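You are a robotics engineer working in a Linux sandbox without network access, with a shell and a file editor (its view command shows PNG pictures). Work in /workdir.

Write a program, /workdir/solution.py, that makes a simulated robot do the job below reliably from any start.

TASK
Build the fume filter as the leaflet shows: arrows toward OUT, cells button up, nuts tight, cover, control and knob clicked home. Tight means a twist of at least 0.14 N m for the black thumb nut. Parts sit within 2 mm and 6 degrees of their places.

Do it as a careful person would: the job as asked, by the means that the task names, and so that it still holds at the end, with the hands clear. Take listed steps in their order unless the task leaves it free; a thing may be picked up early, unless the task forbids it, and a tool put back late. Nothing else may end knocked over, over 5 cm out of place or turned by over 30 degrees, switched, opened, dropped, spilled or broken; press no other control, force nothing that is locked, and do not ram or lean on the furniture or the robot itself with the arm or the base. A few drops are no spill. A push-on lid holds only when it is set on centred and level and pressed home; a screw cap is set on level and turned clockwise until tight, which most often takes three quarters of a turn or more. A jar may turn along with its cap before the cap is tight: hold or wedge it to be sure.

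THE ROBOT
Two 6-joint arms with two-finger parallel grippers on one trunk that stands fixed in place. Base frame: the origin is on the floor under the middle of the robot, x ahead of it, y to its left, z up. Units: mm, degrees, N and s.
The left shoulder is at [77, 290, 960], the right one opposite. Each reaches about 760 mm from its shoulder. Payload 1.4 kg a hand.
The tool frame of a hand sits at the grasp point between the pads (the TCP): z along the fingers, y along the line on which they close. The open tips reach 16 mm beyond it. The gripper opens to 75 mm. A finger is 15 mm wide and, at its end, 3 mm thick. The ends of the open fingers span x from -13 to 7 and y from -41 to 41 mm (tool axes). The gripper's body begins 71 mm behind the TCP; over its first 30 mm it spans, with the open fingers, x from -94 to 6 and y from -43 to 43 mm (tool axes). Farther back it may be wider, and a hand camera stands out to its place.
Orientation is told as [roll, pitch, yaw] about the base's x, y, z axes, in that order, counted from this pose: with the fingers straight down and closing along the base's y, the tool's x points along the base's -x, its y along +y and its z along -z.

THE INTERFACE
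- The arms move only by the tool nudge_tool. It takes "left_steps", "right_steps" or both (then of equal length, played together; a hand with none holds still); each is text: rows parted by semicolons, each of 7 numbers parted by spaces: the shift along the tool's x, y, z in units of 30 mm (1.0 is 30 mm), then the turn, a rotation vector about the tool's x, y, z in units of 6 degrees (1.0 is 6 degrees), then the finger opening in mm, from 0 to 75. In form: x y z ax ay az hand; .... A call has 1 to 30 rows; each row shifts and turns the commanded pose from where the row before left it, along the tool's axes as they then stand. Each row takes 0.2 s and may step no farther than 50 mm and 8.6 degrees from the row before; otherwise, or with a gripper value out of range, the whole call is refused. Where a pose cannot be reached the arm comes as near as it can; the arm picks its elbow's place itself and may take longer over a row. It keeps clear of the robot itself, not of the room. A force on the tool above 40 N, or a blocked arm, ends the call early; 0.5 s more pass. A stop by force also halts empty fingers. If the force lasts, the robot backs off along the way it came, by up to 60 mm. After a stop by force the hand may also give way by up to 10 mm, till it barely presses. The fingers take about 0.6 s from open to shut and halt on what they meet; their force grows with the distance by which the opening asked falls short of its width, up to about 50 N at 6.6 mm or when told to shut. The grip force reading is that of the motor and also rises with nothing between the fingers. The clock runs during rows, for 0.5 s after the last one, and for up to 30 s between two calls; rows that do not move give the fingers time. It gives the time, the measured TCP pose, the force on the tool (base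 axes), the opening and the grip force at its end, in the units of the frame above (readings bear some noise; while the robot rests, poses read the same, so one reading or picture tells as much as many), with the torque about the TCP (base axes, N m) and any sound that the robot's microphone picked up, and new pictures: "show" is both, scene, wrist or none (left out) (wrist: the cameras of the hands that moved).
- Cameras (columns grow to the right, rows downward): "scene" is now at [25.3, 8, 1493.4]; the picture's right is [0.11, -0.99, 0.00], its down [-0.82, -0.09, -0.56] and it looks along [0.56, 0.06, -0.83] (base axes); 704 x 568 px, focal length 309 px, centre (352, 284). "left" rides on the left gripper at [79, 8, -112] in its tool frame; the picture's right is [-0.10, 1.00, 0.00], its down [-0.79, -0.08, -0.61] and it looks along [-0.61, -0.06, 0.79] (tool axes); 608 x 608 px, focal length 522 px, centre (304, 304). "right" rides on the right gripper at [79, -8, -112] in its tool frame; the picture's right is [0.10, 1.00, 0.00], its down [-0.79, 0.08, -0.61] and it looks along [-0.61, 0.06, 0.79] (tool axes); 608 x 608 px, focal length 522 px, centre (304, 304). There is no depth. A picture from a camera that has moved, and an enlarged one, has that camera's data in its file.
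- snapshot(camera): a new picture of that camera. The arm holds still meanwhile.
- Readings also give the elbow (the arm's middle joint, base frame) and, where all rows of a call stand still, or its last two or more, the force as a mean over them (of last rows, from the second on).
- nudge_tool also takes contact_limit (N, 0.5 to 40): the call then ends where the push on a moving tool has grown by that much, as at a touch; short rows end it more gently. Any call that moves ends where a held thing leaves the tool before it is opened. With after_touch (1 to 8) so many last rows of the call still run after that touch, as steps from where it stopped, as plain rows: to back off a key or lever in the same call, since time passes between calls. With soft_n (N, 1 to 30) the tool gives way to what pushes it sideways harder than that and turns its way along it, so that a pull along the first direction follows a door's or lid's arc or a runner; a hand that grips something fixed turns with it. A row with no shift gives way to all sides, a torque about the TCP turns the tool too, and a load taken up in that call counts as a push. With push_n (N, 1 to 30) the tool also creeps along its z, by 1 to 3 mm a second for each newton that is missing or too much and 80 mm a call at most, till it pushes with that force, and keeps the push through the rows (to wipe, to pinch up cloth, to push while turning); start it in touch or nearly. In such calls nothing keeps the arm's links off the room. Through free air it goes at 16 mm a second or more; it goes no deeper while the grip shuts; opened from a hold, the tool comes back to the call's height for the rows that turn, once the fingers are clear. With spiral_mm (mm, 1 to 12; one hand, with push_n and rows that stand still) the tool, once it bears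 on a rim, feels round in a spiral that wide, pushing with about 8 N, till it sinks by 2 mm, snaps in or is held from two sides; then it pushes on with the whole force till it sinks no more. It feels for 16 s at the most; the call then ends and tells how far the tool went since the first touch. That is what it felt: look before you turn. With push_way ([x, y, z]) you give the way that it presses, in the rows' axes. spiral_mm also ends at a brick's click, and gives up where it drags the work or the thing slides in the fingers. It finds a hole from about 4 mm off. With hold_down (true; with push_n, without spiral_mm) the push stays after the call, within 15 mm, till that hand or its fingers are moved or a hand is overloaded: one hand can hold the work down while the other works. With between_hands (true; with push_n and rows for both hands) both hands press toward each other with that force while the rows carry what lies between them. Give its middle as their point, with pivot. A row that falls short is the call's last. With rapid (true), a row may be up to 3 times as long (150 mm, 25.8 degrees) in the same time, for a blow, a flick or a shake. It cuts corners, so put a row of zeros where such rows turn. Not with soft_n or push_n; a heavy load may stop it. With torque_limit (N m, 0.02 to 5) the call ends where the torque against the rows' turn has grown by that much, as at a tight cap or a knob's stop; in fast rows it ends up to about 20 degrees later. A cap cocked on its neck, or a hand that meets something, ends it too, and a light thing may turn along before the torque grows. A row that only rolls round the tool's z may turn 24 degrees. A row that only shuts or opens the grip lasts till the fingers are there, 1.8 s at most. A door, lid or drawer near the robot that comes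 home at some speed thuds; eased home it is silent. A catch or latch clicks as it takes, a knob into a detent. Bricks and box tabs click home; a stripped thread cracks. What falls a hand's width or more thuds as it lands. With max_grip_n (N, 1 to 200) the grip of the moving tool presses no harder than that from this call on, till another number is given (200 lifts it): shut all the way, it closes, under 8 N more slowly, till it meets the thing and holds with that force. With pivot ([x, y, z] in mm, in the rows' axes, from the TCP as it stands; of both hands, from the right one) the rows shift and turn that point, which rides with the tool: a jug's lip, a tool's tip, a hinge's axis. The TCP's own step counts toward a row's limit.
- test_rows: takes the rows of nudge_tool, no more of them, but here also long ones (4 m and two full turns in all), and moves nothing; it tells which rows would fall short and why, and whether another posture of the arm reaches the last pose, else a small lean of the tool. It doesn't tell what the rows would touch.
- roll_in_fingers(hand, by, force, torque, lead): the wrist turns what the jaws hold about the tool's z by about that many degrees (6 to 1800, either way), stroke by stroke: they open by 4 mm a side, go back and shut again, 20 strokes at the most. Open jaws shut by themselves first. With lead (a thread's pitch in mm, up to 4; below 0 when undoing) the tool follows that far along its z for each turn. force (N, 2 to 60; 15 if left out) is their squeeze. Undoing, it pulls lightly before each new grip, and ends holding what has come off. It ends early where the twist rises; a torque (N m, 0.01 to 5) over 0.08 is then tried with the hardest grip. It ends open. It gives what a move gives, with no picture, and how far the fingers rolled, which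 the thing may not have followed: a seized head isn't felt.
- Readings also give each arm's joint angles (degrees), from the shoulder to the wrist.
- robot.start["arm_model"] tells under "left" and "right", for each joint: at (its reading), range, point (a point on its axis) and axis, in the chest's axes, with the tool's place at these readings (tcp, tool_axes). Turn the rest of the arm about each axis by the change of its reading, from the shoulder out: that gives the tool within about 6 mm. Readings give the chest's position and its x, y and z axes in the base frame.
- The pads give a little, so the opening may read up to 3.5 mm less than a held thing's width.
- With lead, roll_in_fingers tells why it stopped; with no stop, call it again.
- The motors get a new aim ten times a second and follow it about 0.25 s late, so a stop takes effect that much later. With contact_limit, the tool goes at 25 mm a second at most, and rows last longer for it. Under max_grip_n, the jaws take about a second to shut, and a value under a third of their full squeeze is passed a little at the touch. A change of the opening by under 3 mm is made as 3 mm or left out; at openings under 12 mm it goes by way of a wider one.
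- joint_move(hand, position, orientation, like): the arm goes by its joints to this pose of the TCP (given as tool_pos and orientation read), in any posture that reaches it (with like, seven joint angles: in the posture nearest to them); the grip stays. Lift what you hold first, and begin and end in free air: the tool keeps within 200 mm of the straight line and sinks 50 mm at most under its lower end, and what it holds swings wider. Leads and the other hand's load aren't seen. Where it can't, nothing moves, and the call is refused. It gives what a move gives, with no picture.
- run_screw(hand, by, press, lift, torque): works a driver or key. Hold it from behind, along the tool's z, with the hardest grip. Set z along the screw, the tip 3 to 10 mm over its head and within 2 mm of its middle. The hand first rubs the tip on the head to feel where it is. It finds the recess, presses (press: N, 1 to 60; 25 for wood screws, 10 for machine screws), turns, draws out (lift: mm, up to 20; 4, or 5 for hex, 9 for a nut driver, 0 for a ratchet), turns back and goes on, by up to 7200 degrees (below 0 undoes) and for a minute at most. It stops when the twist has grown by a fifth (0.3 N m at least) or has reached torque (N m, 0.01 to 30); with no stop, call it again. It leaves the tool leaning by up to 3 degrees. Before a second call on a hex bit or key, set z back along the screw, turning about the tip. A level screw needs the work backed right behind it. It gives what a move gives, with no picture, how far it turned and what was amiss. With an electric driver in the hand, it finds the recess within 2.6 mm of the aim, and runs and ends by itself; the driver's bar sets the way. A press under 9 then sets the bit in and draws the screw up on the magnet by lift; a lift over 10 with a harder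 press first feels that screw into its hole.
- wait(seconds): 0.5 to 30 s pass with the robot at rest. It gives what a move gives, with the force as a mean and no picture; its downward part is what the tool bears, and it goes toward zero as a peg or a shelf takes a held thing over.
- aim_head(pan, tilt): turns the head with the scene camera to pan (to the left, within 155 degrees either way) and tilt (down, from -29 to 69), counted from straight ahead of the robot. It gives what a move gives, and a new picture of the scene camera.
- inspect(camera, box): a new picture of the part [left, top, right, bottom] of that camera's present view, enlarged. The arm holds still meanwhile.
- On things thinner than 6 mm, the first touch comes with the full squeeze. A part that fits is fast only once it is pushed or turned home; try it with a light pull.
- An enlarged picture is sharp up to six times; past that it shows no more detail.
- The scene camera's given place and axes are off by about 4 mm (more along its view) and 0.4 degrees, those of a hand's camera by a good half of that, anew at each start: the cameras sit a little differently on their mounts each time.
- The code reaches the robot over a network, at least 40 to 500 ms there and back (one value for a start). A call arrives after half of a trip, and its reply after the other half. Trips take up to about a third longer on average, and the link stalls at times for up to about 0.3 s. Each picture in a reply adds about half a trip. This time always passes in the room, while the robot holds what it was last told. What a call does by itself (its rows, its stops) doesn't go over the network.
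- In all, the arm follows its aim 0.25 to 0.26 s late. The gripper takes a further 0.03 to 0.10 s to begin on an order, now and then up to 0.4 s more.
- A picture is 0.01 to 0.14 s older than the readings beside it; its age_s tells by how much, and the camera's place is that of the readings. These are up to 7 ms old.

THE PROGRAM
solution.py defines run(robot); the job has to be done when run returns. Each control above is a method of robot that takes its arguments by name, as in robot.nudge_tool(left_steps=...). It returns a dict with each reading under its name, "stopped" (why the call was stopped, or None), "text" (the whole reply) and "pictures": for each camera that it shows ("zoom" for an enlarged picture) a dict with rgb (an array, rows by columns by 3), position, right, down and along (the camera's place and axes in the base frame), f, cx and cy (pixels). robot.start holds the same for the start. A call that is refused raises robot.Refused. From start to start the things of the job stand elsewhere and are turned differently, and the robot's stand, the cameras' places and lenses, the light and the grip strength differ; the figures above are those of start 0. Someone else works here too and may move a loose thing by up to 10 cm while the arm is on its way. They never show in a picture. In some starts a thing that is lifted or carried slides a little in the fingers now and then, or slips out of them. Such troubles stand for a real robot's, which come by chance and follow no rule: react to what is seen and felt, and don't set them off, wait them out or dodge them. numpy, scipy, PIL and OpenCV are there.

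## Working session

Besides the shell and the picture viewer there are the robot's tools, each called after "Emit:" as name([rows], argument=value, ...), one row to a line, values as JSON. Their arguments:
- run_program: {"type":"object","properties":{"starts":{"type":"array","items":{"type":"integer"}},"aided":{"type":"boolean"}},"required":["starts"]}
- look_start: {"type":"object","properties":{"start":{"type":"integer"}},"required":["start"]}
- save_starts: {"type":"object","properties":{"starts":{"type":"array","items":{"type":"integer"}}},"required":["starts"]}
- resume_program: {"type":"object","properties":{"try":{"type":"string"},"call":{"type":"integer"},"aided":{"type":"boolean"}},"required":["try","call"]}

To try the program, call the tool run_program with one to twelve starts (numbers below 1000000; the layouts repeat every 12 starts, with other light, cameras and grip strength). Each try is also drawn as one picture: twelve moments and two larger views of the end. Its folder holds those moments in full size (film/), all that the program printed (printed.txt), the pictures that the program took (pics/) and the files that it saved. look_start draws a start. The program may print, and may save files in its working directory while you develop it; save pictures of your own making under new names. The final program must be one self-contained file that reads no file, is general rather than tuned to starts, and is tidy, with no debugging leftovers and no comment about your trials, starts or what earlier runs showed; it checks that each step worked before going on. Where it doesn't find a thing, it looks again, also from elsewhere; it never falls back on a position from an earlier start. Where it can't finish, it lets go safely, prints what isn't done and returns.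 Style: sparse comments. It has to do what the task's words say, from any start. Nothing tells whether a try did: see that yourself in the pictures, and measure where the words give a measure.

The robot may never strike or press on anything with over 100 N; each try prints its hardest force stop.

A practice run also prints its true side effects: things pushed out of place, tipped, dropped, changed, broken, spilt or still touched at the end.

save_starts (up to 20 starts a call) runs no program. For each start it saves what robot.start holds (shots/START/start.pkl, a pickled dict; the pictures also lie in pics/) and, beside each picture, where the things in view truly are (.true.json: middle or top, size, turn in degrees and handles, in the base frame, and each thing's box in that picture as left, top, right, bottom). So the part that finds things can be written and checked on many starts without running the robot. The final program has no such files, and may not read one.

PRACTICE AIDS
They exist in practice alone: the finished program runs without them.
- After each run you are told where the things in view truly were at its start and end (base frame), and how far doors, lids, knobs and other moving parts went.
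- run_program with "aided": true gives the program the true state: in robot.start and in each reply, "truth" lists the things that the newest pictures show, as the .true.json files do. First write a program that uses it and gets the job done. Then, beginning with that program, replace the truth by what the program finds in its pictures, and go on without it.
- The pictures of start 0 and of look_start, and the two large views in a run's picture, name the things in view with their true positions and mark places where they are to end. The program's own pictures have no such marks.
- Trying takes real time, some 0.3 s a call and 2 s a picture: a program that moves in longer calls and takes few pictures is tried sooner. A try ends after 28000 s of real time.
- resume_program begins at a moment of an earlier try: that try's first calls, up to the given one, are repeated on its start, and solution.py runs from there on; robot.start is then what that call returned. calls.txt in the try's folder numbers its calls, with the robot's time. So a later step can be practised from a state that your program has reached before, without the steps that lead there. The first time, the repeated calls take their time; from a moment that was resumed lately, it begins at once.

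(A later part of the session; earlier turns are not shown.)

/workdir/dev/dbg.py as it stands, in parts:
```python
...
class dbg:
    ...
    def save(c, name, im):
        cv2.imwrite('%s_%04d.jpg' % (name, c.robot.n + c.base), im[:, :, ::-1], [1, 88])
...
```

Emit:
run_program(starts=[1000,1001,1002,1003,1004,1005])

```text
start 1000: the program ran to its end; ended at 2346 s after 1335 calls; force stops 0; side effects: none; picture: runs/047_start1000/film.png
truly, at the start (base frame, mm): filter base middle [594.0, 56.0, 780.0], turned -97.0 degrees; filter grille middle [531.0, 347.0, 765.0], turned -98.0 degrees; dust filter middle [450.0, 196.0, 765.0], turned -66.0 degrees; pleated filter middle [496.0, 443.0, 765.0], turned -59.0 degrees; carbon cartridge middle [459.0, 316.0, 765.0], turned -94.0 degrees; carbon cartridge middle [561.0, 201.0, 765.0], turned -118.0 degrees; filter fan middle [676.0, 247.0, 765.0], turned -85.0 degrees; filter hood middle [646.0, -138.0, 764.0], turned -64.0 degrees; damper ring middle [485.0, -123.0, 744.0], turned -105.0 degrees; battery cell middle [368.0, 94.0, 758.0], turned -114.0 degrees; damper ring middle [527.0, -125.0, 744.0], turned -98.0 degrees; battery cell middle [475.0, 134.0, 758.0], turned -121.0 degrees; black thumb nut middle [521.0, -217.0, 747.0], turned -60.0 degrees; black thumb nut middle [571.0, -297.0, 747.0], turned -91.0 degrees; cell cover middle [451.0, -276.0, 752.0], turned -88.0 degrees; speed control middle [395.0, -107.0, 755.0], turned -129.0 degrees
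truly, at the end (base frame, mm): filter base middle [424.0, -62.0, 780.0], turned -135.0 degrees; filter grille middle [474.0, -28.0, 771.0], turned -135.0 degrees; dust filter middle [462.0, -38.0, 771.0], turned -136.0 degrees; pleated filter middle [447.0, -53.0, 771.0], turned -135.0 degrees; carbon cartridge middle [430.0, -70.0, 771.0], turned -135.0 degrees; carbon cartridge middle [417.0, -83.0, 771.0], turned -135.0 degrees; filter fan middle [402.0, -98.0, 771.0], turned -135.0 degrees; filter grille middle [389.0, -111.0, 771.0], turned -135.0 degrees; filter hood middle [431.0, -69.0, 790.0], turned -135.0 degrees; damper ring middle [461.0, -99.0, 805.0], turned -50.0 degrees; battery cell middle [411.0, -9.0, 764.0], turned -36.0 degrees; damper ring middle [401.0, -40.0, 805.0], turned -118.0 degrees; battery cell middle [430.0, 9.0, 764.0], turned -82.0 degrees; black thumb nut middle [460.0, -99.0, 815.0], turned -51.0 degrees; black thumb nut middle [401.0, -40.0, 815.0], turned -167.0 degrees; cell cover middle [421.0, 1.0, 773.0], turned -135.0 degrees
The filter is built.

start 1001: the program ran to its end; ended at 2946 s after 1459 calls; force stops 0; side effects: none; picture: runs/047_start1001/film.png
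truly, at the start (base frame, mm): filter base middle [555.0, 21.0, 780.0], turned -59.0 degrees; filter grille middle [588.0, 335.0, 765.0], turned -75.0 degrees; dust filter middle [414.0, 207.0, 765.0], turned -108.0 degrees; pleated filter middle [658.0, 330.0, 765.0], turned -87.0 degrees; carbon cartridge middle [455.0, 289.0, 765.0], turned -56.0 degrees; carbon cartridge middle [560.0, 242.0, 765.0], turned -96.0 degrees; filter fan middle [666.0, 181.0, 765.0], turned -74.0 degrees; filter grille middle [735.0, 252.0, 765.0], turned -65.0 degrees; filter hood middle [692.0, -213.0, 764.0], turned -94.0 degrees; battery cell middle [557.0, 156.0, 758.0], turned -57.0 degrees; battery cell middle [473.0, 159.0, 758.0], turned -120.0 degrees; black thumb nut middle [576.0, -280.0, 747.0], turned -65.0 degrees; black thumb nut middle [398.0, -313.0, 747.0], turned -65.0 degrees; cell cover middle [469.0, -318.0, 752.0], turned -77.0 degrees; speed control middle [385.0, -71.0, 755.0], turned -99.0 degrees; speed knob middle [375.0, -17.0, 747.0], turned -112.0 degrees
truly, at the end (base frame, mm): filter base middle [431.0, -53.0, 780.0], turned -134.0 degrees; filter grille middle [397.0, -103.0, 771.0], turned -134.0 degrees; filter hood middle [439.0, -60.0, 790.0], turned -134.0 degrees; damper ring middle [469.0, -90.0, 805.0], turned -75.0 degrees; damper ring middle [408.0, -31.0, 805.0], turned -55.0 degrees; black thumb nut middle [407.0, -31.0, 815.0], turned 22.0 degrees; black thumb nut middle [468.0, -89.0, 815.0], turned -126.0 degrees; cell cover middle [426.0, 10.0, 773.0], turned 47.0 degrees; speed control middle [367.0, -53.0, 761.0], turned 47.0 degrees; speed knob middle [367.0, -53.0, 774.0], turned -49.0 degrees; scrap tray middle [605.0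, 600.0, 754.0], turned -90.0 degrees
The filter is built.

start 1002: the program ran to its end; ended at 2157 s after 1418 calls; force stops 0; side effects: none; picture: runs/047_start1002/film.png
truly, at the start (base frame, mm): filter base middle [605.0, 55.0, 780.0], turned -97.0 degrees; filter grille middle [474.0, 361.0, 765.0], turned -69.0 degrees; dust filter middle [490.0, 116.0, 765.0], turned -81.0 degrees; pleated filter middle [577.0, 353.0, 765.0], turned -107.0 degrees; carbon cartridge middle [419.0, 252.0, 765.0], turned -88.0 degrees; carbon cartridge middle [686.0, 193.0, 765.0], turned -65.0 degrees; filter fan middle [543.0, 296.0, 765.0], turned -81.0 degrees; filter grille middle [692.0, 268.0, 765.0], turned -114.0 degrees; filter hood middle [725.0, -200.0, 764.0], turned -87.0 degrees; damper ring middle [615.0, -113.0, 744.0], turned -72.0 degrees; battery cell middle [533.0, 222.0, 758.0], turned -82.0 degrees; damper ring middle [487.0, -241.0, 744.0], turned -129.0 degrees; battery cell middle [419.0, 142.0, 758.0], turned -97.0 degrees; black thumb nut middle [562.0, -154.0, 747.0], turned -104.0 degrees; black thumb nut middle [467.0, -368.0, 747.0], turned -62.0 degrees; cell cover middle [381.0, -202.0, 752.0], turned -65.0 degrees
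truly, at the end (base frame, mm): filter base middle [420.0, -56.0, 780.0], turned -136.0 degrees; filter grille middle [469.0, -22.0, 771.0], turned -136.0 degrees; dust filter middle [459.0, -32.0, 771.0], turned -136.0 degrees; pleated filter middle [443.0, -47.0, 771.0], turned -136.0 degrees; carbon cartridge middle [426.0, -63.0, 771.0], turned -136.0 degrees; carbon cartridge middle [413.0, -76.0, 771.0], turned -136.0 degrees; filter fan middle [397.0, -91.0, 771.0], turned -136.0 degrees; filter grille middle [384.0, -104.0, 771.0], turned -136.0 degrees; filter hood middle [428.0, -63.0, 790.0], turned -136.0 degrees; damper ring middle [398.0, -33.0, 805.0], turned -143.0 degrees; battery cell middle [426.0, 16.0, 764.0], turned -55.0 degrees; damper ring middle [457.0, -94.0, 805.0], turned -72.0 degrees; battery cell middle [408.0, -2.0, 764.0], turned -50.0 degrees; black thumb nut middle [397.0, -33.0, 815.0], turned 24.0 degrees; black thumb nut middle [456.0, -93.0, 815.0], turned 12.0 degrees; cell cover middle [417.0, 7.0, 773.0], turned 45.0 degrees
The filter is built.

start 1003: the program ran to its end; ended at 2251 s after 1451 calls; force stops 0; side effects: none; picture: runs/047_start1003/film.png
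truly, at the start (base frame, mm): filter base middle [619.0, 21.0, 780.0], turned -99.0 degrees; filter grille middle [438.0, 332.0, 765.0], turned -86.0 degrees; dust filter middle [480.0, 275.0, 765.0], turned -106.0 degrees; pleated filter middle [553.0, 247.0, 765.0], turned -95.0 degrees; carbon cartridge middle [383.0, 289.0, 765.0], turned -55.0 degrees; carbon cartridge middle [616.0, 205.0, 765.0], turned -104.0 degrees; filter fan middle [652.0, 288.0, 765.0], turned -80.0 degrees; filter grille middle [610.0, 157.0, 765.0], turned -65.0 degrees; filter hood middle [668.0, -189.0, 764.0], turned -97.0 degrees; damper ring middle [501.0, -102.0, 744.0], turned -99.0 degrees; battery cell middle [493.0, 40.0, 758.0], turned -66.0 degrees; damper ring middle [416.0, -154.0, 744.0], turned -119.0 degrees; battery cell middle [517.0, 200.0, 758.0], turned -75.0 degrees; black thumb nut middle [624.0, -322.0, 747.0], turned -116.0 degrees; black thumb nut middle [434.0, -310.0, 747.0], turned -122.0 degrees; cell cover middle [469.0, -253.0, 752.0], turned -89.0 degrees
truly, at the end (base frame, mm): filter base middle [426.0, -52.0, 780.0], turned -134.0 degrees; filter grille middle [474.0, -16.0, 771.0], turned -134.0 degrees; dust filter middle [464.0, -27.0, 771.0], turned -134.0 degrees; pleated filter middle [448.0, -42.0, 771.0], turned -134.0 degrees; carbon cartridge middle [432.0, -59.0, 771.0], turned -134.0 degrees; carbon cartridge middle [419.0, -72.0, 771.0], turned -134.0 degrees; filter fan middle [405.0, -88.0, 771.0], turned -134.0 degrees; filter grille middle [392.0, -101.0, 771.0], turned -134.0 degrees; filter hood middle [433.0, -60.0, 790.0], turned -134.0 degrees; damper ring middle [464.0, -88.0, 805.0], turned -87.0 degrees; battery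 cell middle [412.0, 2.0, 764.0], turned -11.0 degrees; damper ring middle [403.0, -30.0, 805.0], turned -92.0 degrees; battery cell middle [430.0, 21.0, 764.0], turned -43.0 degrees; black thumb nut middle [403.0, -29.0, 815.0], turned -65.0 degrees; black thumb nut middle [463.0, -88.0, 815.0], turned -37.0 degrees; cell cover middle [421.0, 11.0, 773.0], turned -134.0 degrees
The filter is built.

start 1004: the program ran to its end; ended at 2276 s after 1345 calls; force stops 0; side effects: none; picture: runs/047_start1004/film.png
truly, at the start (base frame, mm): filter base middle [502.0, 67.0, 780.0], turned -98.0 degrees; filter grille middle [362.0, 351.0, 765.0], turned -51.0 degrees; dust filter middle [332.0, 238.0, 765.0], turned -62.0 degrees; pleated filter middle [605.0, 395.0, 765.0], turned -79.0 degrees; carbon cartridge middle [505.0, 213.0, 765.0], turned -87.0 degrees; carbon cartridge middle [533.0, 293.0, 765.0], turned -78.0 degrees; filter fan middle [614.0, 251.0, 765.0], turned -101.0 degrees; filter grille middle [572.0, 209.0, 765.0], turned -77.0 degrees; filter hood middle [606.0, -205.0, 764.0], turned -94.0 degrees; damper ring middle [526.0, -82.0, 744.0], turned -90.0 degrees; battery cell middle [317.0, 124.0, 758.0], turned -82.0 degrees; damper ring middle [433.0, -47.0, 744.0], turned -118.0 degrees; battery cell middle [405.0, 212.0, 758.0], turned -67.0 degrees; black thumb nut middle [514.0, -193.0, 747.0], turned -96.0 degrees; black thumb nut middle [473.0, -312.0, 747.0], turned -67.0 degrees; cell cover middle [340.0, -194.0, 752.0], turned -84.0 degrees
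truly, at the end (base frame, mm): filter base middle [394.0, -57.0, 780.0], turned -136.0 degrees; filter grille middle [358.0, -105.0, 771.0], turned -137.0 degrees; filter hood middle [401.0, -65.0, 790.0], turned -137.0 degrees; damper ring middle [373.0, -34.0, 805.0], turned -103.0 degrees; damper ring middle [431.0, -95.0, 805.0], turned -103.0 degrees; black thumb nut middle [372.0, -34.0, 815.0], turned -130.0 degrees; black thumb nut middle [430.0, -94.0, 815.0], turned -50.0 degrees; cell cover middle [392.0, 6.0, 773.0], turned -136.0 degrees; speed control middle [330.0, -54.0, 761.0], turned 43.0 degrees; speed knob middle [330.0, -54.0, 774.0], turned -48.0 degrees; scrap tray middle [555.0, 650.0, 754.0], turned -90.0 degrees
The filter is built.

start 1005: the program ran to its end; ended at 2308 s after 1341 calls; force stops 0; side effects: none; picture: runs/047_start1005/film.png
truly, at the start (base frame, mm): filter base middle [564.0, -13.0, 780.0], turned -79.0 degrees; filter grille middle [572.0, 229.0, 765.0], turned -93.0 degrees; dust filter middle [529.0, 110.0, 765.0], turned -122.0 degrees; pleated filter middle [559.0, 384.0, 765.0], turned -127.0 degrees; carbon cartridge middle [503.0, 275.0, 765.0], turned -57.0 degrees; carbon cartridge middle [638.0, 205.0, 765.0], turned -102.0 degrees; filter fan middle [595.0, 285.0, 765.0], turned -65.0 degrees; filter grille middle [604.0, 135.0, 765.0], turned -75.0 degrees; filter hood middle [672.0, -253.0, 764.0], turned -104.0 degrees; damper ring middle [457.0, -102.0, 744.0], turned -85.0 degrees; battery cell middle [498.0, 163.0, 758.0], turned -64.0 degrees; damper ring middle [501.0, -153.0, 744.0], turned -73.0 degrees; battery cell middle [377.0, -43.0, 758.0], turned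 -95.0 degrees; black thumb nut middle [575.0, -185.0, 747.0], turned -97.0 degrees; cell cover middle [477.0, -301.0, 752.0], turned -74.0 degrees; speed control middle [429.0, -224.0, 755.0], turned -119.0 degrees
truly, at the end (base frame, mm): filter base middle [425.0, -51.0, 780.0], turned -133.0 degrees; filter grille middle [473.0, -15.0, 771.0], turned -133.0 degrees; dust filter middle [463.0, -26.0, 771.0], turned -133.0 degrees; pleated filter middle [447.0, -42.0, 771.0], turned -133.0 degrees; carbon cartridge middle [431.0, -58.0, 771.0], turned -134.0 degrees; carbon cartridge middle [419.0, -72.0, 771.0], turned -134.0 degrees; filter fan middle [404.0, -87.0, 771.0], turned -134.0 degrees; filter grille middle [392.0, -101.0, 771.0], turned -134.0 degrees; filter hood middle [433.0, -58.0, 790.0], turned -133.0 degrees; damper ring middle [464.0, -88.0, 805.0], turned -8.0 degrees; battery cell middle [410.0, 2.0, 764.0], turned -60.0 degrees; damper ring middle [402.0, -30.0, 805.0], turned -72.0 degrees; battery cell middle [429.0, 21.0, 764.0], turned 111.0 degrees; black thumb nut middle [402.0, -29.0, 815.0], turned -148.0 degrees; black thumb nut middle [463.0, -87.0, 815.0], turned -131.0 degrees; cell cover middle [420.0, 12.0, 773.0], turned 47.0 degrees
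The filter is built.
```

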